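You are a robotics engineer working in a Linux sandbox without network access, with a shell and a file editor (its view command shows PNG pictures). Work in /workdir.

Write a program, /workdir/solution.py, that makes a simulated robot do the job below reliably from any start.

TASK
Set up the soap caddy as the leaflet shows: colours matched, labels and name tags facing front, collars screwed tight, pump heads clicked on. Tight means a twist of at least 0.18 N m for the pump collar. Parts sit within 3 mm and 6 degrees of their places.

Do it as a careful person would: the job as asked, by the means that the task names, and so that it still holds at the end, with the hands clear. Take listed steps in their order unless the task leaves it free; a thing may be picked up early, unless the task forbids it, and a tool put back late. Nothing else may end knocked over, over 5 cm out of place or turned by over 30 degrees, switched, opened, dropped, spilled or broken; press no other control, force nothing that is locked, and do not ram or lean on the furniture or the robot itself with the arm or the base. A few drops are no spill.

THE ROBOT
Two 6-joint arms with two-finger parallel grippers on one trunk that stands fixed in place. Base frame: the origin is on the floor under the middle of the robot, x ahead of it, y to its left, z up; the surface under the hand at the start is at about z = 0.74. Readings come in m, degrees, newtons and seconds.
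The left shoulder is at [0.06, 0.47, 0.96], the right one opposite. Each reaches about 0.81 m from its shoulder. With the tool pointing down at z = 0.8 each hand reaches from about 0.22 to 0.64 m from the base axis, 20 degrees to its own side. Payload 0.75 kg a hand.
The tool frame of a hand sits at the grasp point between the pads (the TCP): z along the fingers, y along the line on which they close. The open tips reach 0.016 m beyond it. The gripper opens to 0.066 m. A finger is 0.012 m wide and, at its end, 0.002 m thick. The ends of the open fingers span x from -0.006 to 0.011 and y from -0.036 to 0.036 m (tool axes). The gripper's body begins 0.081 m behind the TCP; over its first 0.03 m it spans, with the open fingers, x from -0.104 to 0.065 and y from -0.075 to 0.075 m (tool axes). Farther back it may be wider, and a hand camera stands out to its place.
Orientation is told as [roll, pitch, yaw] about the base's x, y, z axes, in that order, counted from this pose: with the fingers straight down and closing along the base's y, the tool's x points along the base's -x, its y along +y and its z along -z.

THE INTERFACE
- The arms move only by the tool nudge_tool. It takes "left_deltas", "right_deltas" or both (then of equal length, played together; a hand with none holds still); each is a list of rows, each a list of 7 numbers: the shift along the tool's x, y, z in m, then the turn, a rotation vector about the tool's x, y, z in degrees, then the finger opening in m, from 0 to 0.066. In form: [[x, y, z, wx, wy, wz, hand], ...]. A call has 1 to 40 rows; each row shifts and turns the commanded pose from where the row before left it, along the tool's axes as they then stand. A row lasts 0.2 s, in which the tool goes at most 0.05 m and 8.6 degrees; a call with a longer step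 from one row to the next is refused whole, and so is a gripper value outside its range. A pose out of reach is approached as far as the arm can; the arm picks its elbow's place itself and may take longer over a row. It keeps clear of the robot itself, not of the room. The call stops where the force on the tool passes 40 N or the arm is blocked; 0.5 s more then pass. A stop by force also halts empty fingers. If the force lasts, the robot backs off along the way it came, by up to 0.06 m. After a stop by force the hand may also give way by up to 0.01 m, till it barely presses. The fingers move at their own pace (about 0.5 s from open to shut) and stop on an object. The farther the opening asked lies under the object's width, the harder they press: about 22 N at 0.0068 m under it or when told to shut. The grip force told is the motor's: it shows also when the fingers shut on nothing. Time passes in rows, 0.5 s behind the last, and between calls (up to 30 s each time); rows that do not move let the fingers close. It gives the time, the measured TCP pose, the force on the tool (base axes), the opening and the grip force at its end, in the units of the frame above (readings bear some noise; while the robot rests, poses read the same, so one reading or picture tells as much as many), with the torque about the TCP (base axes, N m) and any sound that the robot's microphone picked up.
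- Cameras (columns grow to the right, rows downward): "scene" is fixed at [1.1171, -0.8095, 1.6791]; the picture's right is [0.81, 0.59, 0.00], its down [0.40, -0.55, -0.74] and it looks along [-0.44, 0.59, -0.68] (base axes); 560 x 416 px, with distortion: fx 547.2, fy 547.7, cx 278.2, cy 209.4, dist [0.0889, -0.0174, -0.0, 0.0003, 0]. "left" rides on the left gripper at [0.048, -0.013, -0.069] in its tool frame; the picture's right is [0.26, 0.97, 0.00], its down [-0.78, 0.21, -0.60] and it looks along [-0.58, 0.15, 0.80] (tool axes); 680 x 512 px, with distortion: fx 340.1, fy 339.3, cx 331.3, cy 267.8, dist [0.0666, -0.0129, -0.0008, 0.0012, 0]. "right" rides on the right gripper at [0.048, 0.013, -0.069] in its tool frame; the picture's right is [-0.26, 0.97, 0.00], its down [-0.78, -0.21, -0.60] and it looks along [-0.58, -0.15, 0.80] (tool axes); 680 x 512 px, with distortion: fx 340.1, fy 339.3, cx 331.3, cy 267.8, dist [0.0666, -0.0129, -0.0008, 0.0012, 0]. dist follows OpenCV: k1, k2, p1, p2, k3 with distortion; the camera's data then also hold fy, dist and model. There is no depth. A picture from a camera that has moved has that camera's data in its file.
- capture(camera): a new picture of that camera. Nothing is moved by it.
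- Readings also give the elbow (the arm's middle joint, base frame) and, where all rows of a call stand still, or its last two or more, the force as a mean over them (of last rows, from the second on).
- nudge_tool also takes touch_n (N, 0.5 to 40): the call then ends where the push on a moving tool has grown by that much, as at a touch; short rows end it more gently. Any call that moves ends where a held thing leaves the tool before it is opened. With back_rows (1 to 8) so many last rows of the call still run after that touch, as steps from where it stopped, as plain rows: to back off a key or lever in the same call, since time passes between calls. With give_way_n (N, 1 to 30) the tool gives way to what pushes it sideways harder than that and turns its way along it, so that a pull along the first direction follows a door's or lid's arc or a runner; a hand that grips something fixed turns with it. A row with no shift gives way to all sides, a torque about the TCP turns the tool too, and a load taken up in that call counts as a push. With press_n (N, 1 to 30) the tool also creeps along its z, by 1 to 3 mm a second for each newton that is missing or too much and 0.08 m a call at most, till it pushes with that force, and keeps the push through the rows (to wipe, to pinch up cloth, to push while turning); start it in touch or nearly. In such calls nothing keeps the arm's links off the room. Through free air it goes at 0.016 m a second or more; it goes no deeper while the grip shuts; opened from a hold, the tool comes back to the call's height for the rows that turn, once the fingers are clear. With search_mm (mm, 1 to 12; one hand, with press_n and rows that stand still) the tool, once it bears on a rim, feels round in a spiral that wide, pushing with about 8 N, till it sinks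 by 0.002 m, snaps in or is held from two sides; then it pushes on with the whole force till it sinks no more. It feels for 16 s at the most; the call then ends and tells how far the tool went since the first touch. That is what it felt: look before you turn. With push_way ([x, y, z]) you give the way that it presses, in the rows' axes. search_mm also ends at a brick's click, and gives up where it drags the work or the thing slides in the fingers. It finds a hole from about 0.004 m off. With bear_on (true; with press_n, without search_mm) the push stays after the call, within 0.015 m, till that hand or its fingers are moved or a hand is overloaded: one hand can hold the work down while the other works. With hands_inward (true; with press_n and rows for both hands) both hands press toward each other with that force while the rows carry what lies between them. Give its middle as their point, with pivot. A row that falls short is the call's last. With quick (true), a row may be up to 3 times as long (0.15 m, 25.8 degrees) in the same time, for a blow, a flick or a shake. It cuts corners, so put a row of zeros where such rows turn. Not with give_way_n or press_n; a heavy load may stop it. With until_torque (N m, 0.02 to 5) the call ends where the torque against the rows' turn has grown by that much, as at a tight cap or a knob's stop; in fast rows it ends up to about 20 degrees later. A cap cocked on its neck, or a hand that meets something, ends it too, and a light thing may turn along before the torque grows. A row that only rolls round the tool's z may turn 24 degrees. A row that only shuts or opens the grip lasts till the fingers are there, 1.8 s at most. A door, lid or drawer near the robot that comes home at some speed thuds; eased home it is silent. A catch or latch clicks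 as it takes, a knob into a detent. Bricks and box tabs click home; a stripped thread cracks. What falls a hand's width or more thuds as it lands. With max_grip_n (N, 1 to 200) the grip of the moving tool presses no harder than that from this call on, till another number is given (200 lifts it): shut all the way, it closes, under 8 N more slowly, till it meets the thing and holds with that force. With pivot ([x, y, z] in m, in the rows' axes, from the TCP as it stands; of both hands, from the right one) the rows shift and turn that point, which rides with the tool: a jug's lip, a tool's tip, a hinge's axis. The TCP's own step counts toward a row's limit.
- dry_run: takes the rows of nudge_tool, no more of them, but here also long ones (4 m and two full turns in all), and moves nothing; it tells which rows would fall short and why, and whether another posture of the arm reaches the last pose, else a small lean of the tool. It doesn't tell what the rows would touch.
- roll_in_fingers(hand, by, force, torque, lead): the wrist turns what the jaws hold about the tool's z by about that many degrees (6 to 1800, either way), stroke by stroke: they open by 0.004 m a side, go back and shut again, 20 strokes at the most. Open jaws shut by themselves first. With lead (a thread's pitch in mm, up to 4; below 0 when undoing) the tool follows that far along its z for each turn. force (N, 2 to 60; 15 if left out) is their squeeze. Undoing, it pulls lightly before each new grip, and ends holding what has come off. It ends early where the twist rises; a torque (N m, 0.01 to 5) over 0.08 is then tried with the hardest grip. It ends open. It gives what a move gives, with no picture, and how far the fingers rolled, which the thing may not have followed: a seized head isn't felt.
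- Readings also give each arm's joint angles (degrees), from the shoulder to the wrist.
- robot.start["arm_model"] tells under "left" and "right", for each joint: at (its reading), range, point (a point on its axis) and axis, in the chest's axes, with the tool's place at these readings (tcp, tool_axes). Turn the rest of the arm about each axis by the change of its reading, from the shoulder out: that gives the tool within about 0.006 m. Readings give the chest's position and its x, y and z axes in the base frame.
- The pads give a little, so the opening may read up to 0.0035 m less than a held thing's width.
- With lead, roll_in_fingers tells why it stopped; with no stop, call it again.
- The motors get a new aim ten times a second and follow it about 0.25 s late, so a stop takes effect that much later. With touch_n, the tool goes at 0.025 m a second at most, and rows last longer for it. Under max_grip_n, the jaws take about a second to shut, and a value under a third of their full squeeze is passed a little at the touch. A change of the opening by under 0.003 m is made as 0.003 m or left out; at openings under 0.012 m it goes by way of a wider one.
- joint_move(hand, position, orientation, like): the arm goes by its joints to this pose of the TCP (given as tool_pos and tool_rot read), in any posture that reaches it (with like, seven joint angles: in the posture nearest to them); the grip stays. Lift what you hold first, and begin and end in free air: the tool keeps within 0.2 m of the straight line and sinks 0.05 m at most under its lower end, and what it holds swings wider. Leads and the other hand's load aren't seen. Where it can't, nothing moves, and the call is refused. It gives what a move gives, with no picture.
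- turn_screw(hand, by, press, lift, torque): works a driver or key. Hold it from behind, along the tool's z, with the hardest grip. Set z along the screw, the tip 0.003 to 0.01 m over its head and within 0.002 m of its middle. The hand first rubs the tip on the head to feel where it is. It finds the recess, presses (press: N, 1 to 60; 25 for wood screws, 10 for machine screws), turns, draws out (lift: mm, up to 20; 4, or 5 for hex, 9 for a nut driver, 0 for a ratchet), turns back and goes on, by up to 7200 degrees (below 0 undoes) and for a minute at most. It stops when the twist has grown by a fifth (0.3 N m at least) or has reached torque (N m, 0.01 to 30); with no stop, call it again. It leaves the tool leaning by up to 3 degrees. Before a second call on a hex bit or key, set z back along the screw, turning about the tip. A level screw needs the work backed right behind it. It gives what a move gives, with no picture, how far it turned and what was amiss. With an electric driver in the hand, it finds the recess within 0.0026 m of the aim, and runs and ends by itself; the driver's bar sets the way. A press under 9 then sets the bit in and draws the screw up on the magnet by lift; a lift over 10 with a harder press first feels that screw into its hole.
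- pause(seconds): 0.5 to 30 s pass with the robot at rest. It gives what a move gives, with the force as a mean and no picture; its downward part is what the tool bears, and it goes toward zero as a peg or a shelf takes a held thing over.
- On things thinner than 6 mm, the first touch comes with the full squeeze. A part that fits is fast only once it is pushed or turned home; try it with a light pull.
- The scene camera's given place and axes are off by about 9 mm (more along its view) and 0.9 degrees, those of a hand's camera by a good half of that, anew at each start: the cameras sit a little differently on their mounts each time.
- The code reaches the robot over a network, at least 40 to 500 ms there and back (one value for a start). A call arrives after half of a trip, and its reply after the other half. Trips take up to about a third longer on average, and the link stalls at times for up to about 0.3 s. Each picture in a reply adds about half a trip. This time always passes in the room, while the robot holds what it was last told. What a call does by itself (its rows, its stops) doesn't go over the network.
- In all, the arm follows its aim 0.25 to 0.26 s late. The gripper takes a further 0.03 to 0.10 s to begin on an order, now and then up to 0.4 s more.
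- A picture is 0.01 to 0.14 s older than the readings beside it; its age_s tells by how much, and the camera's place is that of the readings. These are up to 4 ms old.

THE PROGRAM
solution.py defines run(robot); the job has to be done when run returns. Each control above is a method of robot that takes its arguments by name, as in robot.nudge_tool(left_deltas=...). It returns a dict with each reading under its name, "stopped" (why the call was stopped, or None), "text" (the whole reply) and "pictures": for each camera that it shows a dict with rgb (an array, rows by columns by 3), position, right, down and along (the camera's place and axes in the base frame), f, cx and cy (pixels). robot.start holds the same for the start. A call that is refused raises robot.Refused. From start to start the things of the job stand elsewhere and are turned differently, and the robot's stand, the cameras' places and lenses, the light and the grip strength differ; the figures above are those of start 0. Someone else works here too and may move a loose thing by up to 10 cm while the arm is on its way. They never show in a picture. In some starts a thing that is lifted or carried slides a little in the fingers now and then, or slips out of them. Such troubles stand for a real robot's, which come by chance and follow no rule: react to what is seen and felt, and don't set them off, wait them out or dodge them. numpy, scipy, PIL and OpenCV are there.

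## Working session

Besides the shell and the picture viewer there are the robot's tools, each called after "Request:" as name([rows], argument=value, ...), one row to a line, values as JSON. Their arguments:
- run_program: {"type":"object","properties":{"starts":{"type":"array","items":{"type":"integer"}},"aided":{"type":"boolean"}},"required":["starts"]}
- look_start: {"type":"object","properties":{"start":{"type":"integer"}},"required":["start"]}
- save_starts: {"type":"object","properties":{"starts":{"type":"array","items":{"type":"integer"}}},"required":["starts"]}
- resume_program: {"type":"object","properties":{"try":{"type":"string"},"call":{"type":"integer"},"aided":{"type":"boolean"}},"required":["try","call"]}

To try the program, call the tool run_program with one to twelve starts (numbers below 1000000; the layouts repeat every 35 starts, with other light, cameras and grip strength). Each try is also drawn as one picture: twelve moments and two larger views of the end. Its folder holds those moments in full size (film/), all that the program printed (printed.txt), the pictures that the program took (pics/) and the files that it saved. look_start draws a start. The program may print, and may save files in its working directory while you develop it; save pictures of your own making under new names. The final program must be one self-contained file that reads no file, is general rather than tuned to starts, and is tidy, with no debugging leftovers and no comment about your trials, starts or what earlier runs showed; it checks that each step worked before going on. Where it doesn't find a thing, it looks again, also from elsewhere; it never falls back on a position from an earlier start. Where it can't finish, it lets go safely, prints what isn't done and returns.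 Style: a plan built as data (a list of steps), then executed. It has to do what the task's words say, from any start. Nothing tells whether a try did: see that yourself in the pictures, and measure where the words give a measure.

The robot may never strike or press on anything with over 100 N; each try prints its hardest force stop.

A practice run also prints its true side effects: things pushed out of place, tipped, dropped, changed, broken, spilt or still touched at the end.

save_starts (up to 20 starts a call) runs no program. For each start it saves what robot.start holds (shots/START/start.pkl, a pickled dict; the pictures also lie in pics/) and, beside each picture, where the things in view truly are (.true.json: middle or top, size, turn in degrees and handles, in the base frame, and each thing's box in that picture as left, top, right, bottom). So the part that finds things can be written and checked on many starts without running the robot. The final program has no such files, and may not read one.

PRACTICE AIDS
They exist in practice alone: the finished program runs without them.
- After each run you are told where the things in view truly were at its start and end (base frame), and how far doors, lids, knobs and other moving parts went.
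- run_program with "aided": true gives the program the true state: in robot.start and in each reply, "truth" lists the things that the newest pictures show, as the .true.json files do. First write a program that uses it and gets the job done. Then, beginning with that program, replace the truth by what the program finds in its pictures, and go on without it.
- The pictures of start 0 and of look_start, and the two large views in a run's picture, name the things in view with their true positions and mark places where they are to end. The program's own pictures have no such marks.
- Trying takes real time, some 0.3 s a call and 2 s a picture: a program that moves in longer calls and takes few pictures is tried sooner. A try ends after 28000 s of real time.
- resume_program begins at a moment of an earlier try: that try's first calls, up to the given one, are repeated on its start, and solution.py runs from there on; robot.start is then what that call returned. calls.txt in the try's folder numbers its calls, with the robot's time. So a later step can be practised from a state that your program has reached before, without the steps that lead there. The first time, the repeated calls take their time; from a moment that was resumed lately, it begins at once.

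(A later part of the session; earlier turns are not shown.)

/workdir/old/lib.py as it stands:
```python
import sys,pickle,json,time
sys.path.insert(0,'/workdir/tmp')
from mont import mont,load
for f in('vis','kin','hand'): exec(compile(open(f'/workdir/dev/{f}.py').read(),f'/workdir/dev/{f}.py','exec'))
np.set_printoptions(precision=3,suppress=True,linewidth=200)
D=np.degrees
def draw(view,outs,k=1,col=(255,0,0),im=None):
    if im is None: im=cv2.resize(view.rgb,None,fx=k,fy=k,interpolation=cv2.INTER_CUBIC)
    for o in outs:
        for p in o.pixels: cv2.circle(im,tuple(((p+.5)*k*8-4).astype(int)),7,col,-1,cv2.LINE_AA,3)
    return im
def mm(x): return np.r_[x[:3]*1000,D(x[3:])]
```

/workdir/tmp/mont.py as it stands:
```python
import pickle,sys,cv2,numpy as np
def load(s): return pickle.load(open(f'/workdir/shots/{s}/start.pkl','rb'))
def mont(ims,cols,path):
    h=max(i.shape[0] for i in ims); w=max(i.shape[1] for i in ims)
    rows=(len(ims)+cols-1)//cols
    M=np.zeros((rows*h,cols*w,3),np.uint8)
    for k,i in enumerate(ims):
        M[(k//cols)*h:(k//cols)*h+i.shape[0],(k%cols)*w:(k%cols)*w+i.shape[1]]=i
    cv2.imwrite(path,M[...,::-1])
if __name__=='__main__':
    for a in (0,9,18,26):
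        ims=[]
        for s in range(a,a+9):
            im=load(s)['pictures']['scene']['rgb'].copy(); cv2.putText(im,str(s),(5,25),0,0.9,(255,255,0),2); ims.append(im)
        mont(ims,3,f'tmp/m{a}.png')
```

```bash
cd /workdir; cat dev/d_kin.py dev/e_parts.py
```

```text
# ---------------------------------------------------------------------- the arms' geometry

SIGN = {"right": 1, "left": -1}
UPPER_ARM, FOREARM, HAND = 305.94, 300.0, 199.7
ELBOW_BEND = np.radians(78.69)
JOINT_AXIS = (2, 1, 1, 0, 1, 0)
TOOL_DOWN = np.diag([-1.0, 1.0, -1.0])
TOOL_IN_LINK = pose((HAND, 0, 0), about("y", 90))


def chain(joints):
    """The frames of the six links and of the tool, from the shoulder."""
    angles = joints + np.array([0, -ELBOW_BEND, ELBOW_BEND - np.pi / 2, 0, 0, 0])
    frame, frames = np.eye(4), []
    for angle, axis, length in zip(angles, JOINT_AXIS, (0, 0, UPPER_ARM, FOREARM, 0, 0)):
        frame = frame @ pose((length, 0, 0), spin(np.eye(3)[axis] * angle))
        frames.append(frame)
    return frames + [frame @ TOOL_IN_LINK]


def jacobian(frames):
    """How the joints shift the tool (rows 0-2) and turn it (rows 3-5)."""
    axes = np.array([frame[:3, axis] for frame, axis in zip(frames, JOINT_AXIS)])
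    return np.c_[np.cross(axes, frames[6][:3, 3] - np.array([frame[:3, 3] for frame in frames[:6]])), axes].T


def joints_for(tools):
    """The joint angles for tool poses (from the shoulder), and the distances to the wrist that they ask for."""
    wrist = tools[..., :3, 3] - HAND * tools[..., :3, 2]
    span = np.linalg.norm(wrist, axis=-1)
    reach = np.clip(span, 100, UPPER_ARM + FOREARM - 1e-3)
    waist, slope = np.arctan2(wrist[..., 1], wrist[..., 0]), np.arcsin(wrist[..., 2] / span)
    upper = slope + np.arccos((UPPER_ARM ** 2 + reach ** 2 - FOREARM ** 2) / (2 * UPPER_ARM * reach))
    lower = slope - np.arccos((FOREARM ** 2 + reach ** 2 - UPPER_ARM ** 2) / (2 * FOREARM * reach))
    along = np.stack([np.cos(waist) * np.cos(lower), np.sin(waist) * np.cos(lower), np.sin(lower)], -1)
    across = np.stack([-np.sin(waist), np.cos(waist), 0 * waist], -1)
    hand = np.stack([along, across, np.cross(along, across)], -2) @ tools[..., :3, :3] @ TOOL_IN_LINK[:3, :3].T
    shoulder = ELBOW_BEND - upper
    return np.stack([waist, shoulder, np.pi / 2 - shoulder - lower, np.arctan2(hand[..., 1, 0], -hand[..., 2, 0]),
                     np.arccos(np.clip(hand[..., 0, 0], -1, 1)), np.arctan2(hand[..., 0, 1], hand[..., 0, 2])],
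                    -1), span


def leaning(tilt, azimuth, camera_up):
    """Tool axes with the wrist tilted away from the vertical, toward an azimuth (degrees)."""
    return about("z", azimuth - 180) @ about("y", -tilt) @ TOOL_DOWN @ about("z", 180 if camera_up else 0)


def shoulder_of(side):
    return pose((60, -470 * SIGN[side], 960))


def read_tool(side, reply):
    turn = Rotation.from_euler("xyz", reply[side + "_tool_rot"], degrees=True).as_matrix()
    return pose(1000 * np.array(reply[side + "_tool_pos"]), turn @ TOOL_DOWN)


def read_joints(side, reply):
    """Joint angles from a reply, sharpened by its finer reading of the tool's pose."""
    sign = SIGN[side]
    joints = np.radians(np.array(reply[side + "_joint angles"])[[0, 1, 3, 4, 5, 6]] * [sign, 1, 1, sign, 1, sign])
    frames = chain(joints)
    miss = step_between(frames[6], inverse(shoulder_of(side)) @ read_tool(side, reply))
    weight = np.repeat([0.012, 1.0], 3)
    rows = np.vstack([jacobian(frames) * weight[:, None], np.eye(6)])
    return joints + np.linalg.lstsq(rows, np.r_[miss * weight, np.zeros(6)], rcond=None)[0]


class Linkage(Body):
    """An arm's end in its shoulder's frame. What is estimated are the errors of the joints' readings:
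    a constant, a sine and a cosine of the angle, and a slack that changes as the joint moves."""

    SLACK = np.radians([0.03, 0.04, 0.06, 0.2, 0.25, 0.1])

    def __init__(self, belief, shoulder, joints):
        sigmas = np.r_[np.radians([1, 1, 1, 2.5, 2.5, 2.5] + [0.3] * 12), self.SLACK]
        self.joints, self.errors, self.belief, self.parent = joints, np.zeros(24), belief, shoulder
        self.update()
        belief.add(self, np.diag(sigmas ** 2))

    @staticmethod
    def terms(joints):
        return np.stack([np.ones_like(joints), np.sin(joints), np.cos(joints), np.ones_like(joints)], -2)

    def true_joints(self, joints):
        return joints + (self.terms(joints) * self.errors.reshape(4, 6)).sum(-2)

    def update(self):
        self.frames = chain(self.true_joints(self.joints))
        self.local = self.frames[6]

    def correct(self, step):
        self.errors = self.errors + step
        self.update()

    def own_rows(self):
        return (jacobian(self.frames)[:, None] * self.terms(self.joints)).reshape(6, 24)

    def moved_to(self, joints):
        memory = np.exp(-np.degrees(np.abs(joints - self.joints)) / 3 - 0.01)
        span = slice(self.span.stop - 6, self.span.stop)
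        rows = np.zeros((6, len(self.belief.doubt)))
        rows[:, span] = np.diag(memory)
        self.belief.rewrite(span, rows, np.diag((1 - memory ** 2) * self.SLACK ** 2))
        self.joints, self.errors = joints, self.errors * np.r_[np.ones(18), memory]
        self.update()


# ---------------------------------------------------------------------- the gripper and its camera

OPEN = 66.0
FINGERTIP = np.array([3.5, 0.0, 15.8])
BLADE = ((-60, 7.1, 33.6, -27.8, 24.1), (15.8, 0, 2.3, -1.4, 8.36))
KNUCKLE = ((-66, 7.9, 31, 0, 26), (-46, 5.8, 27, 0, 26), (-38, 5, 25, 0, 22.5), (-32, 4.4, 22, 0, 17))


def fingers(opening, pieces=(BLADE, KNUCKLE)):
    """Both fingers in the tool's frame. A piece lists sections: z, inner and outer y, low and high x."""
    return Shape([[[(x, way * (opening / 2 + y), z)
                    for x, y in [(high, outer), (0.8 * low, outer), (low, inner), (high, inner)][::way]]
                   for z, inner, outer, low, high in piece] for piece in pieces for way in (1, -1)])


def fit_mount(view, stated, opening):
    """Where a hand's camera truly sits in the tool's frame, from the open fingers that it sees."""
    belief = Belief()
    blades = Body(belief, None, np.eye(4), spread(0, 0), fingers(opening, [BLADE]), -BRIGHT)
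    knuckles = Body(belief, None, np.eye(4), spread(0, 0), fingers(opening, [KNUCKLE]))
    camera = Body(belief, None, stated, spread(4, 0.35))
    shot = Shot(view, camera, [(knuckles, 3.0)])
    outline = shot.outline(blades, spacing=9.0)
    shifts = np.stack(np.meshgrid(*[np.arange(-12.0, 13)] * 3), -1).reshape(-1, 3)
    score = outline.scores(view.project(outline.seen - shifts[:, None]), 3.0) * (1 - 6e-4 * (shifts ** 2).sum(1))
    start = np.zeros(len(belief.doubt))
    start[camera.span][:3] = stated[:3, :3] @ shifts[score.argmax()]
    adjust(belief, shot, [blades], (8, 6, 4, 3, 2, 1.5, 1), start)
    return camera.frame, shot.outline(blades).match()


# ---------------------------------------------------------------------- the kit

COLOURS = ("teal", "orange", "purple")
TONES = {"teal": unit([0, -1, 0.1]), "orange": unit([0, 0.8, -0.6]), "purple": unit([0, 0.3, 0.95])}
WARM = unit([0, 0.75, -0.65])
PITCH, POCKET_X, SLOT_X, CADDY_TOP = 72.0, -10.0, 35.1, 32.5
TRAY_FLOOR, BOTTLE_TOP = 4.0, 119.0


def kit_shapes():
    block = box(-45.2, 45.2, -112.2, 112.2, 0, CADDY_TOP)
    holes = [ring for y in (-PITCH, 0, PITCH) for ring in (
        rounded(25.4, 25.4, 6.1, CADDY_TOP, POCKET_X, y),
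        box(SLOT_X - 2.2, SLOT_X + 2.2, y - 22.3, y + 22.3, 0, CADDY_TOP)[1])]
    label = np.array([(25, 16.8, 92.3), (25, -16.8, 92.3), (25, -16.8, 44.8), (25, 16.8, 44.8)])
    nozzle = [circle(radius, x)[:, [2, 0, 1]] + [0, 0, z] for radius, x, z in ((5.3, 8, 16.9), (3.05, 39.5, 14.2))]
    prong = np.array([(5.3, 10.9), (-8.4, 10.9), (-11.3, 9.8), (-7.3, 7.15), (6.5, 7.15)])
    corner = np.array([(11.6, 6), (5.3, 10.9), (6.5, 7.15)])
    sheet = [np.array([(x, 210.3, z), (x - 2, 210.3, z), (x - 2, -210.3, z), (x, -210.3, z)])
             for x, z in ((-99.5, 4.4), (-251.3, 265.1))]
    return {
        "caddy": Shape([block], [(block[1], 1)] + [(ring, -1) for ring in holes]),
        "tray": Shape([[rounded(150, 135, 11.8, 0), rounded(150, 135, 11.8, 9.8)]]),
        "rack": Shape([box(-17.1, 17.1, -112.2, 112.2, 114.4, 118.4)], creases=True),
        "leaflet": Shape([sheet]),
        "bottle": Shape([[rounded(25, 25, 9.5, 0), rounded(25, 25, 9.5, 97.9), circle(13, 105)],
                         turned((11.7, 103), (11.7, BOTTLE_TOP))], [(circle(9.6, BOTTLE_TOP), -1), (label, 1)]),
        "tag": Shape([box(-2.1, 2.1, -22, 22, 0, 36)], creases=True),
        "pump": Shape([turned((12.1, 111.5), (12.1, 113.1)), turned((6.6, 113.1), (6.6, 128.5)),
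                       turned((3.9, 128.5), (3.9, 142), (3.1, 143)), turned((2, 70), (8, 83.4), (8, 111.5)),
                       turned((2, 0), (2, 70))], [(circle(3.1, 143), 1), (circle(12.1, 113.1), 1)]),
        "collar": Shape([turned((15.8, 0), (15.8, 14.8), (15.1, 16))], [(circle(6.5, 16), -1), (circle(15.1, 16), 1)]),
        "head": Shape([turned((11.8, 0), (11.8, 16)), turned((13, 16), (13, 18.9), (11, 21)), nozzle]),
        "clip": Shape([prism(piece[::way] * [1, way], 0, 12) for piece in (prong, corner) for way in (1, -1)]
                      + [prism([(11.6, 6), (6.5, 7.15), (6.5, -7.15), (11.6, -6)], 0, 12),
                         box(10.6, 24.7, -3.6, 3.6, 0, 12)]),
    }


SHAPES = kit_shapes()
```

```bash
cd /workdir; cat dev/f_arm.py dev/g_cell.py dev/x_dbg.py; cat exp/e14.py
```

```text
# ---------------------------------------------------------------------- moving a soft arm

class Trouble(Exception):
    """A step did not go as it should."""


def between(start, end, share):
    return shifted(start, share * step_between(start, end))


class Arm:
    """One arm. Its joints trail their aims by an amount that depends on the way they last moved, so
    every aim is set ahead by that lag, and the lag is learnt from the readings."""

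    LAG = np.radians([[0.1, 0.65, 0.55, 0.12, 0.25, 0.12], [-0.1, -0.35, 0.1, -0.12, -0.1, -0.12]])
    REVERSAL = np.array([0.3, 0.8, 0.6, 0.2, 0.25, 0.05])

    def __init__(self, robot, belief, stand, side):
        self.robot, self.side, self.held = robot, side, None
        self.reply, self.joints = robot.start, read_joints(side, robot.start)
        self.aim, self.ways, self.learnt = self.joints, np.zeros(6, int), np.zeros((2, 6))
        self.opening = self.width = 1000 * robot.start[side + "_gripper_width"]
        self.shoulder = Body(belief, stand, shoulder_of(side), spread(6, 0.5))
        self.linkage = Linkage(belief, self.shoulder, self.joints)
        self.tool = Body(belief, self.linkage, np.eye(4), spread(1, 0.3), fingers(self.width))
        view = View(robot.start["pictures"][side])
        stated = inverse(read_tool(side, robot.start)) @ view.stated
        self.camera = Body(belief, self.tool, fit_mount(view, stated, self.width)[0], spread(0.2, 0.06))

    @property
    def frame(self):
        return self.tool.frame

    def solve(self, tools):
        """The joint readings at which the tool truly has these poses, and the wrist's distances."""
        true, span = joints_for(inverse(self.shoulder.frame) @ tools @ inverse(self.tool.local))
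        joints = true
        for _ in range(2):
            joints = joints + true - self.linkage.true_joints(joints)
        return joints, span

    def lag(self, joints, ways):
        """How far each joint rests from its aim after moving down (way 0) or up (way 1)."""
        frames = chain(joints)
        heading = frames[0][:3, 0]
        load = heading @ (0.006 * frames[2] + 0.0105 * frames[4] + 0.004 * frames[6])[:3, 3]
        lag = self.LAG + self.learnt
        lag[:, 1] += np.radians([0.16, 0.1]) * load
        return lag[ways, np.arange(6)]

    def note(self, reply):
        for arm in (self, self.other):
            arm.reply, arm.width = reply, 1000 * reply[arm.side + "_gripper_width"]
            arm.tool.shape = fingers(arm.width)
            arm.joints = read_joints(arm.side, reply)
            arm.linkage.moved_to(arm.joints)

    def send(self, aims, still=0, **options):
        """Play aims of the joints as rows of the tool; False if the robot stopped on the way."""
        rows, last = [], chain(self.aim)[6]
        for aim in aims:
            target = chain(aim)[6]
            step = step_between(np.eye(4), inverse(last) @ target)
            count = int(max(size(step[:3]) / 48, np.degrees(size(step[3:])) / 8.4)) + 1
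            start = last
            for k in range(count):
                now = between(start, target, (k + 1) / count)
                step = step_between(np.eye(4), inverse(last) @ now)
                rows.append(np.r_[step[:3] / 1000, np.degrees(step[3:]), self.opening / 1000].tolist())
                last = now
        rows += [[0.0] * 6 + [self.opening / 1000]] * still
        for first in range(0, len(rows), 40):
            self.note(self.robot.nudge_tool(**{self.side + "_deltas": rows[first:first + 40]}, **options))
            if self.reply["stopped"]:
                self.aim = self.joints
                return False
        self.aim = aims[-1] if aims else self.aim
        return True

    def follow(self, path, exact=True, free=True, **options):
        """Move through joint angles. If exact, a joint that reverses first takes up its play.
        free: nothing is touched, so that what is missed at the end is lag."""
        aims, last, moved = [], self.joints, np.zeros(6, bool)
        for joints in path:
            moving = np.abs(joints - last) > np.radians(0.01)
            ways = np.where(moving, joints > last, self.ways).astype(int)
            lag = self.lag(joints, ways)
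            if exact and (ways != self.ways)[:3].any():
                aims.append(last - lag)
            aims.append(joints - lag)
            last, self.ways, moved = np.where(moving, joints, last), ways, moved | moving
        if not self.send(aims, still=int(exact), **options):
            return False
        if free:
            miss = np.clip(self.joints - path[-1], -0.012, 0.012) * moved
            self.learnt[self.ways, np.arange(6)] += 0.6 * miss
            self.learnt[1 - self.ways, np.arange(6)] += 0.3 * miss
        return True

    def miss(self, target, point):
        """The step that would bring the tool to a pose, about a point of the tool."""
        return step_between(self.frame @ pose(point), target @ pose(point))

    def line(self, *targets, pace=25.0, **options):
        """Move the tool along straight lines, by about pace millimetres a row."""
        tools, last = [], self.frame
        for target in targets:
            step = step_between(last, target)
            count = int(max(size(step[:3]), 250 * size(step[3:])) / pace) + 1
            tools += [between(last, target, (k + 1) / count) for k in range(count)]
            last = target
        return self.follow(list(self.solve(np.array(tools))[0]), **options)

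    def grip(self, opening, **options):
        self.opening = float(opening)
        return self.send([], still=1, **options)

    def aim_at(self, aim):
        """Give the joints an absolute aim: it is met more exactly than the end of a row."""
        tool, sign = shoulder_of(self.side) @ chain(aim)[6], SIGN[self.side]
        try:
            self.note(self.robot.joint_move(
                hand=self.side, position=(tool[:3, 3] / 1000).tolist(),
                orientation=Rotation.from_matrix(tool[:3, :3] @ TOOL_DOWN).as_euler("xyz", degrees=True).tolist(),
                like=np.insert(np.degrees(aim) * [sign, 1, 1, sign, 1, sign], 2, 0).tolist()))
            self.aim = self.joints if self.reply["stopped"] else aim
        except self.robot.Refused:
            self.send([aim], still=1)

    def reset_aim(self):
        self.aim_at(self.joints - self.lag(self.joints, self.ways))

    def run_up(self, target, point, way, length=5.0):
        """Joint angles a little short of a pose, from which every joint has to move to get there, while
        a point of the tool goes straight along the way."""
        turns = np.radians(1.2) * np.array(list(itertools.product((-1, 0, 1), repeat=3)))
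        starts = [shifted(target @ pose(point), np.r_[-length * way, turn]) @ pose(-point) for turn in turns]
        joints = self.solve(np.array(starts + [target]))[0]
        moves = np.abs(joints[:-1] - joints[-1]) / np.radians([0.2, 0.4, 0.6, 0.5, 0.6, 0.3])
        return joints[np.argmax(np.minimum(moves, 1).prod(1) - 0.01 * np.abs(turns).sum(1))] - joints[-1]

    def stroke(self, target, run_up, gain=0.0):
        """Back off by the run-up and go to a pose; the share gain of what is missed is learnt as lag."""
        joints, self.ways = self.solve(target)[0], (run_up < 0).astype(int)
        self.aim_at(joints + run_up - self.lag(joints, 1 - self.ways))
        self.aim_at(joints - self.lag(joints, self.ways))
        self.learnt[self.ways, np.arange(6)] += gain * (self.joints - joints)


# ---------------------------------------------------------------------- the table and what is on it

class Thing(Body):
    def __init__(self, belief, kind, local, doubt, colour=None, tone=None):
        super().__init__(belief, None, local, doubt, SHAPES[kind], TONES[colour] if colour else tone)
        self.kind, self.colour, self.lost = kind, colour, False

    def __str__(self):
        return f"{self.colour} {self.kind}" if self.colour else self.kind


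def flat(shift, turn):
    """The doubt of something that stands on a level surface."""
    return spread((shift, shift, 0.05), (0.05, 0.05, turn))


class Cell:
    """The robot, the kit, and looking at the kit."""

    def __init__(self, robot, stand):
        self.robot, self.belief = robot, Belief()
        self.stand = Body(self.belief, None, stand, spread((4, 4, 3), (0.2, 0.2, 0.5)))
        self.arms = {side: Arm(robot, self.belief, self.stand, side) for side in SIGN}
        self.things = []
        for side, arm in self.arms.items():
            arm.other = self.arms["left" if side == "right" else "right"]

    def add(self, kind, local, doubt, colour=None, tone=None):
        self.things.append(Thing(self.belief, kind, local, doubt, colour, tone))
        return self.things[-1]

    def all(self, kind, colour=None):
        return [thing for thing in self.things if thing.kind == kind and colour in (None, thing.colour)]

    def shot(self, arm):
        view = View(self.robot.capture(camera=arm.side)["pictures"][arm.side])
        shot = Shot(view, arm.camera)
        shot.screens = [(arm.tool, 1.0)] + [(thing, 0.4) for thing in self.things
                                            if thing.kind != "tray" and not thing.lost and shot.may_show(thing)]
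        return shot

    def fit(self, shot, things):
        """Fit things to a picture, first those whose places are well known, then the others one by one.
        Returns how well each that should show there matches."""
        shown = [thing for thing in things if not thing.lost and shot.may_show(thing)
                 and len(shot.outline(thing)) >= 12]
        vague = [thing for thing in shown if thing.doubt_against(thing.parent) > 3]
        matches = self.fit_together(shot, [thing for thing in shown if thing not in vague], 0.45)
        for thing in vague:
            if len(shot.outline(thing)) > 0.55 * len(shot.outline(thing, whole=True)):
                matches.update(self.fit_together(shot, [thing], 0.65))
        return matches

    def fit_together(self, shot, things, least):
        kept, matches = self.belief.keep(), {}
        while things:
            start = search(self.belief, shot, things)
            adjust(self.belief, shot, things, (4, 3, 2, 1.4, 1) if start.any() else (2.5, 1.6, 1.2, 1), start)
            matches.update({thing: shot.outline(thing).match() for thing in things})
            worst = min(matches[thing] for thing in things)
            if worst > least:
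                break
            self.belief.restore(kept)
            things = [thing for thing in things if matches[thing] > min(least, worst + 0.15)]
        return matches

    def look(self, arm, things=None):
        self.last_shot = self.shot(arm)
        return self.fit(self.last_shot, self.things if things is None else things)


import pickle, time, os, sys
np.set_printoptions(precision=2,suppress=True,linewidth=220)
D=np.degrees
def mm(x): return np.r_[x[:3],D(x[3:])]
NPIC=[0]; LOOKS=[]
def overlay(shot,things,name,k=1):
    im=shot.view.rgb.copy()
    for t in things:
        if getattr(t,'lost',False) or not shot.may_show(t): continue
        for p in shot.outline(t,spacing=5.).pixels: cv2.circle(im,tuple((p*8).astype(int)),5,(255,0,0) if getattr(t,'colour',0)!='orange' else (0,0,255),-1,cv2.LINE_AA,3)
    NPIC[0]+=1; cv2.putText(im,f'{NPIC[0]} {name}',(5,20),0,.6,(255,255,0),2)
    cv2.imwrite(f'o{NPIC[0]:03d}.jpg',im[...,::-1],[1,92])
_note=Arm.note; LOG=[]
_aim_at=Arm.aim_at
def aim_at(self,aim): self._abs=aim.copy(); _aim_at(self,aim)
Arm.aim_at=aim_at
def save_log(): pickle.dump(LOG,open('log.pkl','wb'))
def note(self,reply):
    _note(self,reply); LOG.append((self.side,self.joints,np.array(reply[self.side+'_ft_force']),np.array(reply[self.side+'_moment']),getattr(self,'_abs',None),self.ways.copy(),str(self.held),reply['time'])); self._abs=None
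    extra=[l for l in reply['text'].split('\n') if not l.startswith(('left_','right_','time','chest','right joints','left joints','stops so far'))]
    if extra: print('      !',reply['time'],extra)
Arm.note=note
def state(a): s=a.side; r=a.reply; return f"t={r['time']} F={np.array(r[s+'_ft_force'])} M={np.array(r[s+'_moment'])} w={a.width:.1f}/{r[s+'_finger_force']}"
def kit_of(truth):
    b=np.mean([t['centre'] for t in truth if t['name']=='square pump bottle'],0)*1000; p=np.mean([t['centre'] for t in truth if t['name']=='dip tube pump'],0)*1000
    d=p-b; yaw=np.arctan2(d[1],d[0])-np.arctan2(580,-22); R=spin([0,0,yaw]); o=b+R@[40,290,0]; o[2]=740
    return pose(o,R)
def truth_cell(robot):
    K=kit_of(robot.start['truth']); cell=Cell(robot,inverse(K)); cell.K=K
    cell.add('caddy',upright(30,0,0),flat(8,2),tone=WARM)
    for y in(-290,290): cell.add('tray',upright(50,y,0),flat(.3,.05),tone=WARM)
    cell.add('rack',upright(-62,290,0),flat(.3,.1)); cell.add('leaflet',upright(0,0,0),flat(2,.5))
    for i,(k,yw,hy) in enumerate(zip((-1,0,1),(4,8,-6),(15,-10,0))):
        for kind,x,cols,a in(('bottle',-40,('purple','teal','orange'),yw),('tag',55,('orange','purple','teal'),0),('clip',130.3,('teal','orange','purple'),0)):
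            cell.add(kind,upright(x,-290+k*85,4,a),flat(.5,1),cols[i])
        cell.add('pump',upright(-62,290+k*72,8),spread((1.5,1.5,.2),(1,1,0)),tone=BRIGHT)
        cell.add('collar',upright(35,290+k*85,4),flat(.5,0))
        cell.add('head',upright(115,290+k*85,4,hy),flat(.5,2),tone=-BRIGHT)
    return cell
def look(cell,arm,name,things=None):
    t=time.process_time(); before=arm.frame; m=cell.look(arm,things)
    print('   look',NPIC[0]+1,name,'tool',mm(step_between(before,arm.frame)),' '.join(f'{k}:{v:.2f}' for k,v in m.items() if v<.5 or k is arm.held),f'{time.process_time()-t:.1f}s')
    overlay(cell.last_shot,cell.things,name); back=inverse(arm.camera.frame)
    LOOKS.append(dict(n=NPIC[0],call=cell.robot.r_calls(),side=arm.side,width=arm.width,tool=back@arm.frame,cam=arm.camera.frame,things=[(t.kind,t.colour,back@t.frame,m.get(t),t is arm.held) for t in cell.things])); pickle.dump(LOOKS,open('looks.pkl','wb')); return m
def save_state(cell,name):
    r=cell.robot; cell.robot=None; cell.last_shot=None
    for a in cell.arms.values(): a.robot=None; a.reply={k:v for k,v in a.reply.items() if k!='pictures'}
    import copy
    pickle.dump(dump(cell),open(name+'.pkl','wb')); cell.robot=r
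    for a in cell.arms.values(): a.robot=r
    print('SAVED',name,'call',r.calls)
def dump(cell):
    import io
    class P(pickle.Pickler):
        def persistent_id(self,o):
            if isinstance(o,type) and globals().get(o.__name__) is o and o.__module__==Cell.__module__: return ('class',o.__name__)
            if isinstance(o,Shape):
                for k,v in SHAPES.items():
                    if v is o: return ('shape',k)
    f=io.BytesIO(); P(f).dump(cell); return f.getvalue()
def load_state(path,robot):
    import io
    class U(pickle.Unpickler):
        def persistent_load(self,p): return globals()[p[1]] if p[0]=='class' else SHAPES[p[1]]
    cell=U(io.BytesIO(pickle.load(open(path,'rb')))).load(); cell.robot=robot
    for a in cell.arms.values(): a.robot=robot; a.other=cell.arms['left' if a.side=='right' else 'right']
    return cell
class Counted:
    def __init__(s,r): s.r=r; s.calls=0; s.start=r.start; s.Refused=r.Refused
    def r_calls(s): return s.calls
    def __getattr__(s,n):
        f=getattr(s.r,n)
        def g(**k): s.calls+=1; return f(**k)
        return g
def sweep(arm,T,**kw):
    q=arm.solve(T)[0]; a=arm.joints; n=int(max(size(T[:3,3]-arm.frame[:3,3])/35,D(np.abs(q-a)).max()/6))+1
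    return arm.follow([a+(q-a)*(k+1)/n for k in range(n)],exact=False,**kw)
def settle(arm,T,n=4,tol=.5,**kw):
    for i in range(n):
        arm.line(T() if callable(T) else T,**kw); e=mm(step_between(T() if callable(T) else T,arm.frame)); print('   settle',e,D(arm.joints-arm.aim))
        if size(e[:3])<tol: break
def grasp(point,axes,depth=3.):
    return pose(np.array(point)-axes@(FINGERTIP-[0,0,depth]),axes)
def rel(a,b,T=np.eye(4)): return mm(step_between(T,inverse(b.frame)@a.frame))
def calib(cell):
    for a,g in((cell.arms['right'],-1),(cell.arms['left'],1)):
        a.reset_aim()
        sweep(a,pose((0,g*280,290),leaning(0,180,0))); look(cell,a,'a')
        sweep(a,pose((40,g*240,240),leaning(0,180,0))); look(cell,a,'b')
        sweep(a,pose((80,g*270,230),leaning(20,180,1))); look(cell,a,'c')
        sweep(a,pose((40,g*110,230),leaning(30,180-g*20,1))); look(cell,a,'d')
        sweep(a,pose((60,g*290,230),leaning(10,180,1))); look(cell,a,'e')
def jm(self,aim):
    self.aim=aim
    tool, sign = shoulder_of(self.side) @ chain(self.aim)[6], SIGN[self.side]
    self.note(self.robot.joint_move(hand=self.side, position=(tool[:3, 3] / 1000).tolist(),
            orientation=Rotation.from_matrix(tool[:3, :3] @ TOOL_DOWN).as_euler("xyz", degrees=True).tolist(),
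            like=np.insert(np.degrees(self.aim) * [sign, 1, 1, sign, 1, sign], 2, 0).tolist()))
def rehearse(arm,goal,point,way,n=3,tol=.35):
    up=arm.run_up(goal,point,way)
    for i in range(n):
        arm.stroke(goal,up,1. if i==0 else .6); e=arm.miss(goal,point); print('   stroke',mm(e),D(arm.joints-arm.aim),D(up) if i==0 else '')
        if i and size(np.cross(e[:3],way))<tol: break
    return up
def eye_pose(arm,target,dist,az,el,roll=0):
    d=np.array([np.cos(np.radians(az))*np.cos(np.radians(el)),np.sin(np.radians(az))*np.cos(np.radians(el)),np.sin(np.radians(el))])
    z=-d; x=unit(np.cross(z,UP)); return pose(np.array(target)+dist*d,np.c_[x,np.cross(z,x),z]@about('z',roll))@inverse(arm.camera.local)
def pick(cell,A,t,G,opening,centre,loose=(.5,.3)):
    A.grip(opening); sweep(A,raised(t.frame@G,70)); look(cell,A,'hover'); A.line(raised(t.frame@G,25)); look(cell,A,'hover')
    A.line(raised(t.frame@G,8)); look(cell,A,'hover')
    rehearse(A,t.frame@G,FINGERTIP,-UP,2); look(cell,A,'at'); print(rel(t,A.tool,inverse(G)))
    A.grip(0); print(state(A))
    t.attach(A.tool); A.held=t; t.loosen(spread(*loose),centre)
    look(cell,A,'gripped'); print(rel(t,A.tool,inverse(G)))
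def down(A,T):
    q=A.solve(T)[0]; A.aim_at(q-A.lag(q,A.ways))
def run(robot):
    robot=Counted(robot); cell=truth_cell(robot); calib(cell); R=cell.arms['right']; L=cell.arms['left']; caddy=cell.all('caddy')[0]; save_state(cell,'s0')
    sweep(L,raised(eye_pose(L,(20,-20,70),280,75,25,180),70)); L.line(eye_pose(L,(20,-20,70),280,75,25,180)); look(cell,L,'obs')
    for col,y,az in(('teal',-72,200),('orange',0,205),('purple',72,215)):
        b=cell.all('bottle',col)[0]; G=grasp((0,0,112),leaning(22 if y<50 else 32,az,1),3)
        pick(cell,R,b,G,45,(0,0,111))
        R.line(raised(R.frame,20),pace=10); b.loosen(spread(.2,.1),(0,0,111)); look(cell,R,'lifted'); print(rel(b,R.tool,inverse(G)))
        seat=upright(POCKET_X,y,CADDY_TOP); goal=lambda x,y,h,yaw=0: caddy.frame@seat@upright(x,y,h,yaw)@inverse(b.local)
        R.line(raised(R.frame,115),goal(0,0,110),goal(0,0,30)); look(cell,R,'over'); R.line(goal(0,0,8)); look(cell,R,'over'); print(rel(b,R.tool,inverse(G)),rel(b,caddy,seat))
        b.loosen(spread(.2,.7),(0,0,111)); look(cell,L,'obs'); print(rel(b,R.tool,inverse(G)),rel(b,caddy,seat))
        up=rehearse(R,goal(0,0,2.5),b.local[:3,3],-UP,2)
        for x,y in((0,0),(0,0),(1,0),(0,1),(-1,0),(0,-1),(2,0),(0,2),(-2,0),(0,-2)):
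            R.stroke(goal(x,y,-1.5),up); print('entry',x,y,rel(b,caddy,seat))
            down(R,goal(x,y,-6)); e=rel(b,caddy,seat); print('deeper',e,state(R))
            if e[2]<-3.5: break
            R.line(raised(R.frame,5),pace=4,free=False)
        else: return
        R.line(goal(0,0,-30),pace=5,free=False); print('home',rel(b,caddy,seat),state(R)); b.loosen(spread(.3,.7),(0,0,111)); caddy.loosen(flat(.5,.3)); look(cell,R,'home'); look(cell,L,'obs'); print('home',rel(b,caddy,seat))
        R.ways[1]=0; R.reset_aim(); b.attach(caddy); R.held=None; b.loosen(spread(.5,.5)); R.grip(45); R.line(raised(R.frame,40)); look(cell,R,'after'); look(cell,L,'obs'); print('after',rel(b,caddy,seat))
    save_state(cell,'s1'); save_log()
```

View /workdir/start0/pics/000_scene.png

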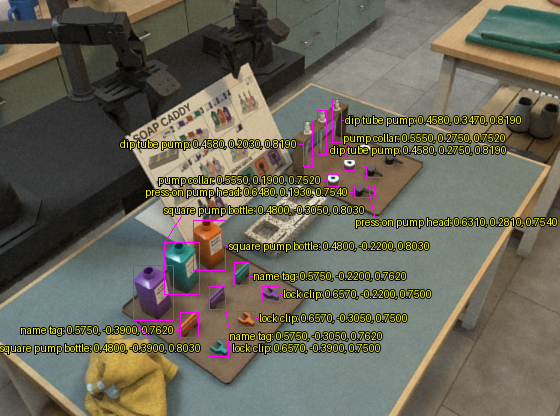

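```bash
cd /workdir; ls runs/021_start7 runs/021_start7/film shots/7 shots/7/pics; cat tmp/t7.py; cat tmp/lib.py; cat tmp/ov.py; cat tmp/sf.py; python3 -c "
import json;d=json.load(open('shots/7/pics/000_scene.true.json'));print(json.dumps(d)[:3000])"
```

```text
runs/021_start7:
calls.txt
film
film.png
log.pkl
looks.pkl
o001.jpg
o002.jpg
o003.jpg
o004.jpg
o005.jpg
o006.jpg
o007.jpg
o008.jpg
o009.jpg
o010.jpg
o011.jpg
o012.jpg
o013.jpg
o014.jpg
o015.jpg
o016.jpg
o017.jpg
o018.jpg
o019.jpg
o020.jpg
o021.jpg
o022.jpg
o023.jpg
o024.jpg
o025.jpg
o026.jpg
o027.jpg
o028.jpg
o029.jpg
o030.jpg
o031.jpg
o032.jpg
o033.jpg
o034.jpg
o035.jpg
o036.jpg
o037.jpg
o038.jpg
o039.jpg
o040.jpg
o041.jpg
o042.jpg
o043.jpg
o044.jpg
o045.jpg
o046.jpg
o047.jpg
o048.jpg
o049.jpg
o050.jpg
pics
printed.txt
s0.pkl
s1.pkl
solution.py

runs/021_start7/film:
00_0s.png
01_18s.png
02_37s.png
03_60s.png
04_79s.png
05_97s.png
06_121s.png
07_150s.png
08_184s.png
09_218s.png
10_262s.png
11_306s.png

shots/7:
pics
start.pkl

shots/7/pics:
000_left.json
000_left.png
000_left.true.json
000_right.json
000_right.png
000_right.true.json
000_scene.json
000_scene.png
000_scene.true.json
from lib import *
st=load(7); print([(j['at'],j['range']) for j in st['arm_model']['right']['joints']] if 'joints' in st['arm_model']['right'] else st['arm_model']['right'])
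print([(j['at'],j['range']) for j in st['arm_model']['left']['joints']])
L=[l for r in('020','021') for l in pickle.load(open(f'/workdir/runs/{r}_start7/log.pkl','rb')) if l[4] is not None and np.abs(D(l[1]-l[4])).max()<4 and np.abs(l[1]-l[4]).max()>0]
print(len(L))
X=np.array([D(l[1]-l[4]) for l in L]); Q=np.array([l[1] for l in L]); T=np.array([jacobian(chain(l[1])).T@np.r_[l[2]/1000,l[3]] for l in L])
for j in range(6):
    F=[chain(q) for q in Q]; reach=np.array([[f[0][:3,0]@f[k][:3,3] for k in(2,4,6)] for f in F])/1000
    A=np.c_[X[:,j],np.ones(len(X)),reach] if j in(1,2,4) else np.c_[X[:,j],np.ones(len(X))]
    c=np.linalg.lstsq(A,T[:,j],rcond=None)[0]; print(j,c,(A@c-T[:,j]).std(),T[:,j].std())
for l,t,x in list(zip(L,T,X))[10:34]: print(l[5],x,t,l[2])
import sys,pickle,json,time,glob
sys.path.insert(0,'/workdir/tmp')
from mont import mont,load
for f in sorted(glob.glob('/workdir/dev/[a-w]_*.py')): exec(compile(open(f).read(),f,'exec'))
np.set_printoptions(precision=3,suppress=True,linewidth=200)
D=np.degrees
def draw(view,outs,k=1,col=(255,0,0),im=None):
    if im is None: im=cv2.resize(view.rgb,None,fx=k,fy=k,interpolation=cv2.INTER_CUBIC)
    for o in outs:
        for p in o.pixels: cv2.circle(im,tuple(((p+.5)*k*8-4).astype(int)),7,col,-1,cv2.LINE_AA,3)
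    return im
def mm(x): return np.r_[x[:3],D(x[3:])]
import sys,glob,cv2,numpy as np
# ov.py run i j k ... [-z scale] [-c x,y,size]
a=sys.argv[1:]; run=glob.glob('/workdir/runs/%03d_*'%int(a[0]))[0]; z=.75; crop=None; ids=[]; cols=None
i=1
while i<len(a):
    if a[i]=='-z': z=float(a[i+1]); i+=2
    elif a[i]=='-n': cols=int(a[i+1]); i+=2
    elif a[i]=='-c': crop=list(map(int,a[i+1].split(','))); i+=2
    elif ':' in a[i]: p=list(map(int,a[i].split(':'))); ids+=list(range(p[0],p[1]+1,*p[2:])); i+=1
    else: ids.append(int(a[i])); i+=1
ims=[]
for k in ids:
    im=cv2.imread(f'{run}/o{k:03d}.jpg')
    if im is None: continue
    if crop:
        x,y,s=crop; im=im[max(y-s//2,0):y+s//2,max(x-s//2,0):x+s//2].copy()
    im=cv2.resize(im,None,fx=z,fy=z,interpolation=cv2.INTER_CUBIC if z>1 else cv2.INTER_AREA)
    if crop: cv2.putText(im,str(k),(5,18),0,.6,(0,255,255),2)
    ims.append(im)
h=max(i.shape[0] for i in ims); w=max(i.shape[1] for i in ims); cols=cols or max(1,min(len(ims),1600//w)); rows=-(-len(ims)//cols)
M=np.zeros((rows*h,cols*w,3),np.uint8)
for k,i in enumerate(ims): M[k//cols*h:k//cols*h+i.shape[0],k%cols*w:k%cols*w+i.shape[1]]=i
cv2.imwrite('/workdir/tmp/a.png',M)
# shape fit: shared parameters, a free pose per picture
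from lib import *
from scipy.optimize import least_squares
def pic(path):
    d=json.load(open(path+'.json')); d['rgb']=cv2.imread(path+'.png')[...,::-1].copy(); return View(d)
def shapefit(make,P,sig,items,tone,rounds=(3,2,1.4,1,1,.8),show=True,zoom=3,half=110):
    """items: dict(view,frame(in camera),screens,doubt(6x6 in camera axes))"""
    names=list(P); p=np.array([P[k] for k in names],float); p0=p.copy(); s=np.array([sig[k] for k in names])
    for it in items: it['f0']=it['frame'].copy()
    for w in rounds:
        n=len(p)+6*len(items); H=np.zeros((n,n)); g=np.zeros(n); sh=make(dict(zip(names,p))); alts=[make(dict(zip(names,p+.2*e))) for e in np.eye(len(p))]; res=[]
        for i,it in enumerate(items):
            o=Outline(it['view'],sh,tone,it['frame'],it['screens'],2.5); off,wt=o.peaks(int(2.5*w+2)); share=wt*np.exp(-.5*(off/w)**2); share/=share.sum(1,keepdims=True)+.15
            W=share.sum(1); m=(share*off).sum(1)/np.maximum(W,1e-6)
            pts=carry(inverse(it['frame']),o.seen); run=sh.end-sh.start; t=np.clip(((pts[:,None]-sh.start)*run).sum(-1)/np.maximum((run*run).sum(-1),1e-9),0,1)
            e=np.linalg.norm(sh.start+t[...,None]*run-pts[:,None],axis=-1).argmin(1); t=t[np.arange(len(e)),e][:,None]
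            J=np.zeros((len(o),n))
            for k,a in enumerate(alts):
                d=(a.start[e]*(1-t)+a.end[e]*t-pts)/.2@it['frame'][:3,:3].T; J[:,k]=(o.pull[:,:3]*d).sum(1)
            sl=slice(len(p)+6*i,len(p)+6*i+6); J[:,sl]=o.pull; H+=J.T@(J*W[:,None])/3; g+=J.T@(W*m)/3
            Pi=np.linalg.inv(it['doubt']); H[sl,sl]+=Pi; g[sl]+=Pi@step_between(it['frame'],it['f0']); res.append(np.sqrt((W*m*m).sum()/W.sum())); it['o']=o; it['m']=m; it['W']=W
        H[:len(p),:len(p)]+=np.diag(1/s**2); g[:len(p)]+=(p0-p)/s**2; x=np.linalg.solve(H,g); p=p+x[:len(p)]
        for i,it in enumerate(items): it['frame']=shifted(it['frame'],x[len(p)+6*i:][:6])
    sd=np.sqrt(np.diag(np.linalg.inv(H))); print(' '.join(f'{k}={v:.2f}({e:.2f})' for k,v,e in zip(names,p,sd)),'rms',np.round(res,2))
    for it in items: print(mm(step_between(np.eye(4),inverse(it['f0'])@it['frame'])))
    ims=[]
    for it in items[:6]:
        o=it['o']; c=(o.pixels.min(0)+o.pixels.max(0))/2; z=min(250/(np.ptp(o.pixels,axis=0).max()/2+8),6); M=np.array([[z,0,260-z*c[0]],[0,z,260-z*c[1]]]); im=cv2.warpAffine(it['view'].rgb,M,(520,520),flags=cv2.INTER_CUBIC)
        for q,nn,m,W in zip(o.pixels,o.normals,it['m'],it['W']):
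            a=M@np.r_[q,1]; cv2.circle(im,tuple((a*8).astype(int)),9,(0,0,255) if W>.3 else (0,255,0),-1,cv2.LINE_AA,3)
        ims.append(im)
    mont(ims,3,'/workdir/tmp/a.png'); return dict(zip(names,p))
{"time_s": 0.0, "things": [{"name": "square pump bottle", "centre": [0.429, -0.317, 0.803], "size": [0.05, 0.05, 0.119], "yaw": 98.0, "tilt": 0, "foot_top_z": [0.744, 0.863], "box": [152, 246, 194, 297]}, {"name": "name tag", "centre": [0.524, -0.232, 0.762], "size": [0.044, 0.004, 0.036], "yaw": 90.0, "tilt": 0, "foot_top_z": [0.744, 0.78], "box": [232, 259, 247, 283]}, {"name": "dip tube pump", "centre": [0.41, 0.191, 0.819], "size": [0.024, 0.024, 0.143], "yaw": 90.0, "tilt": 0, "foot_top_z": [0.748, 0.891], "box": [296, 93, 305, 137]}, {"name": "lock clip", "centre": [0.605, -0.403, 0.75], "size": [0.022, 0.036, 0.012], "yaw": 90.0, "tilt": 0, "foot_top_z": [0.744, 0.756], "box": [209, 355, 230, 375]}, {"name": "square pump bottle", "centre": [0.429, -0.232, 0.803], "size": [0.05, 0.05, 0.119], "yaw": 84.0, "tilt": 0, "foot_top_z": [0.744, 0.863], "box": [183, 216, 220, 267]}, {"name": "name tag", "centre": [0.523, -0.402, 0.762], "size": [0.044, 0.004, 0.036], "yaw": 90.0, "tilt": 0, "foot_top_z": [0.744, 0.78], "box": [174, 326, 195, 353]}, {"name": "dip tube pump", "centre": [0.41, 0.263, 0.819], "size": [0.024, 0.024, 0.143], "yaw": 90.0, "tilt": 0, "foot_top_z": [0.748, 0.891], "box": [311, 77, 320, 122]}, {"name": "lock clip", "centre": [0.606, -0.318, 0.75], "size": [0.022, 0.036, 0.012], "yaw": 90.0, "tilt": 0, "foot_top_z": [0.744, 0.756], "box": [238, 318, 257, 336]}, {"name": "square pump bottle", "centre": [0.428, -0.402, 0.803], "size": [0.05, 0.05, 0.119], "yaw": 94.0, "tilt": 0, "foot_top_z": [0.744, 0.863], "box": [118, 279, 166, 332]}, {"name": "name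 tag", "centre": [0.524, -0.317, 0.762], "size": [0.044, 0.004, 0.036], "yaw": 90.0, "tilt": 0, "foot_top_z": [0.744, 0.78], "box": [205, 290, 222, 316]}, {"name": "dip tube pump", "centre": [0.411, 0.335, 0.819], "size": [0.024, 0.024, 0.143], "yaw": 90.0, "tilt": 0, "foot_top_z": [0.748, 0.891], "box": [323, 62, 334, 108]}, {"name": "lock clip", "centre": [0.606, -0.233, 0.75], "size": [0.022, 0.036, 0.012], "yaw": 90.0, "tilt": 0, "foot_top_z": [0.744, 0.756], "box": [262, 285, 281, 301]}, {"name": "pump collar", "centre": [0.507, 0.178, 0.752], "size": [0.032, 0.03, 0.016], "yaw": 90.0, "tilt": 0, "foot_top_z": [0.744, 0.76], "box": [321, 147, 334, 160]}, {"name": "press-on pump head", "centre": [0.6, 0.181, 0.754], "size": [0.026, 0.053, 0.021], "yaw": 105.0, "tilt": 0, "foot_top_z": [0.744, 0.765], "box": [349, 159, 371, 171]}, {"name": "pump collar", "centre": [0.507, 0.263, 0.752], "size": [0.032, 0.03, 0.016], "yaw": 90.0, "tilt": 0, "foot_top_z": [0.744, 0.76], "box": [337, 128, 350, 140]}, {"name": "press-on pump head", "centre": [0.601, 0.26, 0.754], "size": [0.026, 0.053, 0.021], "yaw": 80.0, "tilt": 0, "foot_top_z": [0.744, 0.765], "box": [365, 139, 384, 153]}]}
```

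```bash
cd /workdir/tmp; sed -i '2,3d' t7.py; python3 t7.py
```

```text
83
0 [-0.529 -0.026] 0.4152981917528895 0.4268895545588359
1 [-0.158 -0.509 -6.854  6.242 -1.098] 0.6977961720260456 0.7155270647159973
2 [  2.514   1.574  16.754 -12.031  -0.52 ] 0.8062406383282089 1.5981438033612325
3 [0.043 0.011] 0.09661059800546357 0.09780621201990912
4 [ -2.207   0.001   4.815 -10.877   8.218] 0.9463450594997421 1.2638345795675556
5 [-0.034  0.002] 0.025487167343653236 0.02770384371542614
[0 1 0 1 1 0] [-0.365  2.524 -0.141  0.663  0.493 -0.603] [ 0.613  0.797 -1.265  0.184 -1.504  0.021] [ 5.4  7.1 -2.2]
[0 1 0 1 1 0] [ 0.162  0.107  1.481 -0.229 -0.628  0.375] [-0.417  0.371  1.569 -0.059  1.253  0.001] [-4.5 -5.7  0. ]
[0 1 0 1 1 0] [ 0.119  0.172  0.652 -0.08   0.162  0.047] [ 0.146 -1.821  0.131 -0.009  1.001 -0.006] [-4.3 -4.1  3.8]
[0 1 0 1 1 0] [-0.086  2.467 -0.038  0.22   0.437 -0.1  ] [ 0.662 -0.156 -2.075  0.126 -1.85   0.023] [ 6.3  8.2 -0.7]
[0 1 0 1 1 0] [ 0.191  0.283  1.178 -0.435 -0.235  0.394] [-0.282  0.774  1.842 -0.038  1.376 -0.025] [-4.8 -5.7 -0.6]
[0 1 0 1 1 0] [-0.218  2.629 -0.481  0.416  0.739 -0.506] [ 0.182 -0.395 -1.978 -0.016 -1.625 -0.003] [ 6.2  6.9 -0.1]
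[0 1 0 1 1 0] [ 0.131  0.321  1.108 -0.188 -0.352  0.296] [-0.341  0.929  1.93  -0.052  1.377 -0.005] [-4.8 -5.8 -0.9]
[0 1 0 1 1 0] [-0.176  2.452 -0.085  0.414  0.424 -0.318] [ 0.073 -0.141 -1.844 -0.01  -1.586  0.052] [ 6.3  6.9 -0.5]
[0 1 0 1 1 0] [ 0.217  0.202  1.293 -0.398 -0.404  0.435] [ 0.338  0.522  1.567  0.153  1.199 -0.021] [-5.1 -4.6 -0.3]
[0 1 0 1 1 0] [-0.104  2.439 -0.005  0.093  0.328 -0.166] [ 0.034  0.178 -1.661 -0.035 -1.544  0.044] [ 6.3  6.8 -1.1]
[0 1 0 1 1 0] [ 0.158  0.48   0.753 -0.335  0.157  0.283] [ 0.285  1.087  2.014  0.176  1.367 -0.009] [-5.5 -5.1 -1.1]
[0 1 0 1 1 0] [ 0.049  0.411  0.272 -0.222  0.721  0.219] [-0.143 -0.713  0.505 -0.068  0.928  0.011] [-2.9 -3.2  2. ]
[0 1 0 1 1 0] [-0.123  2.458 -0.074  0.505  0.34  -0.418] [ 0.356  0.271 -1.583  0.02  -1.525 -0.03 ] [ 5.8  6.9 -1.2]
[0 1 0 1 1 0] [ 0.129  0.061  1.644 -0.343 -0.645  0.28 ] [-0.593  0.739  1.75  -0.039  1.28   0.044] [-4.1 -5.6 -0.6]
[0 1 0 1 1 0] [-0.175  2.573 -0.201  0.317  0.511 -0.107] [ 0.388 -0.066 -1.863  0.019 -1.631  0.021] [ 6.   7.3 -0.7]
[0 1 0 1 1 0] [ 0.183  0.15   1.513 -0.33  -0.683  0.105] [-0.221  1.33   2.177  0.039  1.381 -0.007] [-4.9 -5.7 -1.6]
[0 1 0 1 1 0] [-0.188  2.521 -0.288  0.412  0.686 -0.391] [ 0.192  0.311 -1.537 -0.003 -1.487 -0.028] [ 6.   6.7 -1.2]
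[0 1 0 1 1 0] [ 0.25   0.442  0.937 -0.449 -0.202  0.464] [-0.     1.477  2.294  0.049  1.437 -0.028] [-5.3 -5.6 -1.8]
[0 1 0 1 1 0] [-0.194  2.512 -0.173  0.435  0.611 -0.256] [ 0.071  0.05  -1.886 -0.032 -1.687  0.003] [ 6.7  7.2 -1. ]
[0 1 0 1 1 0] [ 0.226  0.299  1.098 -0.403 -0.224  0.52 ] [-0.15   0.812  1.84   0.027  1.299 -0.005] [-4.8 -5.4 -0.7]
[0 1 0 1 1 0] [ 0.205  0.243  0.492 -0.31   0.31   0.353] [-0.106 -1.072  0.075 -0.042  0.644 -0.006] [-2.1 -2.4  2.4]
[0 1 0 1 1 0] [-0.107  2.335  0.117  0.285  0.326 -0.143] [ 0.562  0.279 -1.628  0.05  -1.524  0.008] [ 5.6  7.3 -1.2]
[0 1 0 1 1 0] [ 0.164  0.599  0.588 -0.269  0.138  0.294] [-0.044  0.208  1.514  0.05   1.274  0.012] [-5.  -5.3  0.3]
[0 1 0 1 1 0] [-0.224  2.563 -0.328  0.472  0.706 -0.386] [ 0.282  0.228 -1.431  0.048 -1.362  0.039] [ 5.1  6.1 -1.1]
```

```bash
cd /workdir; python3 tmp/ov.py 21 2 3 4 7 8 9 -z 0.78 -n 3
```

```text
(no output)
```

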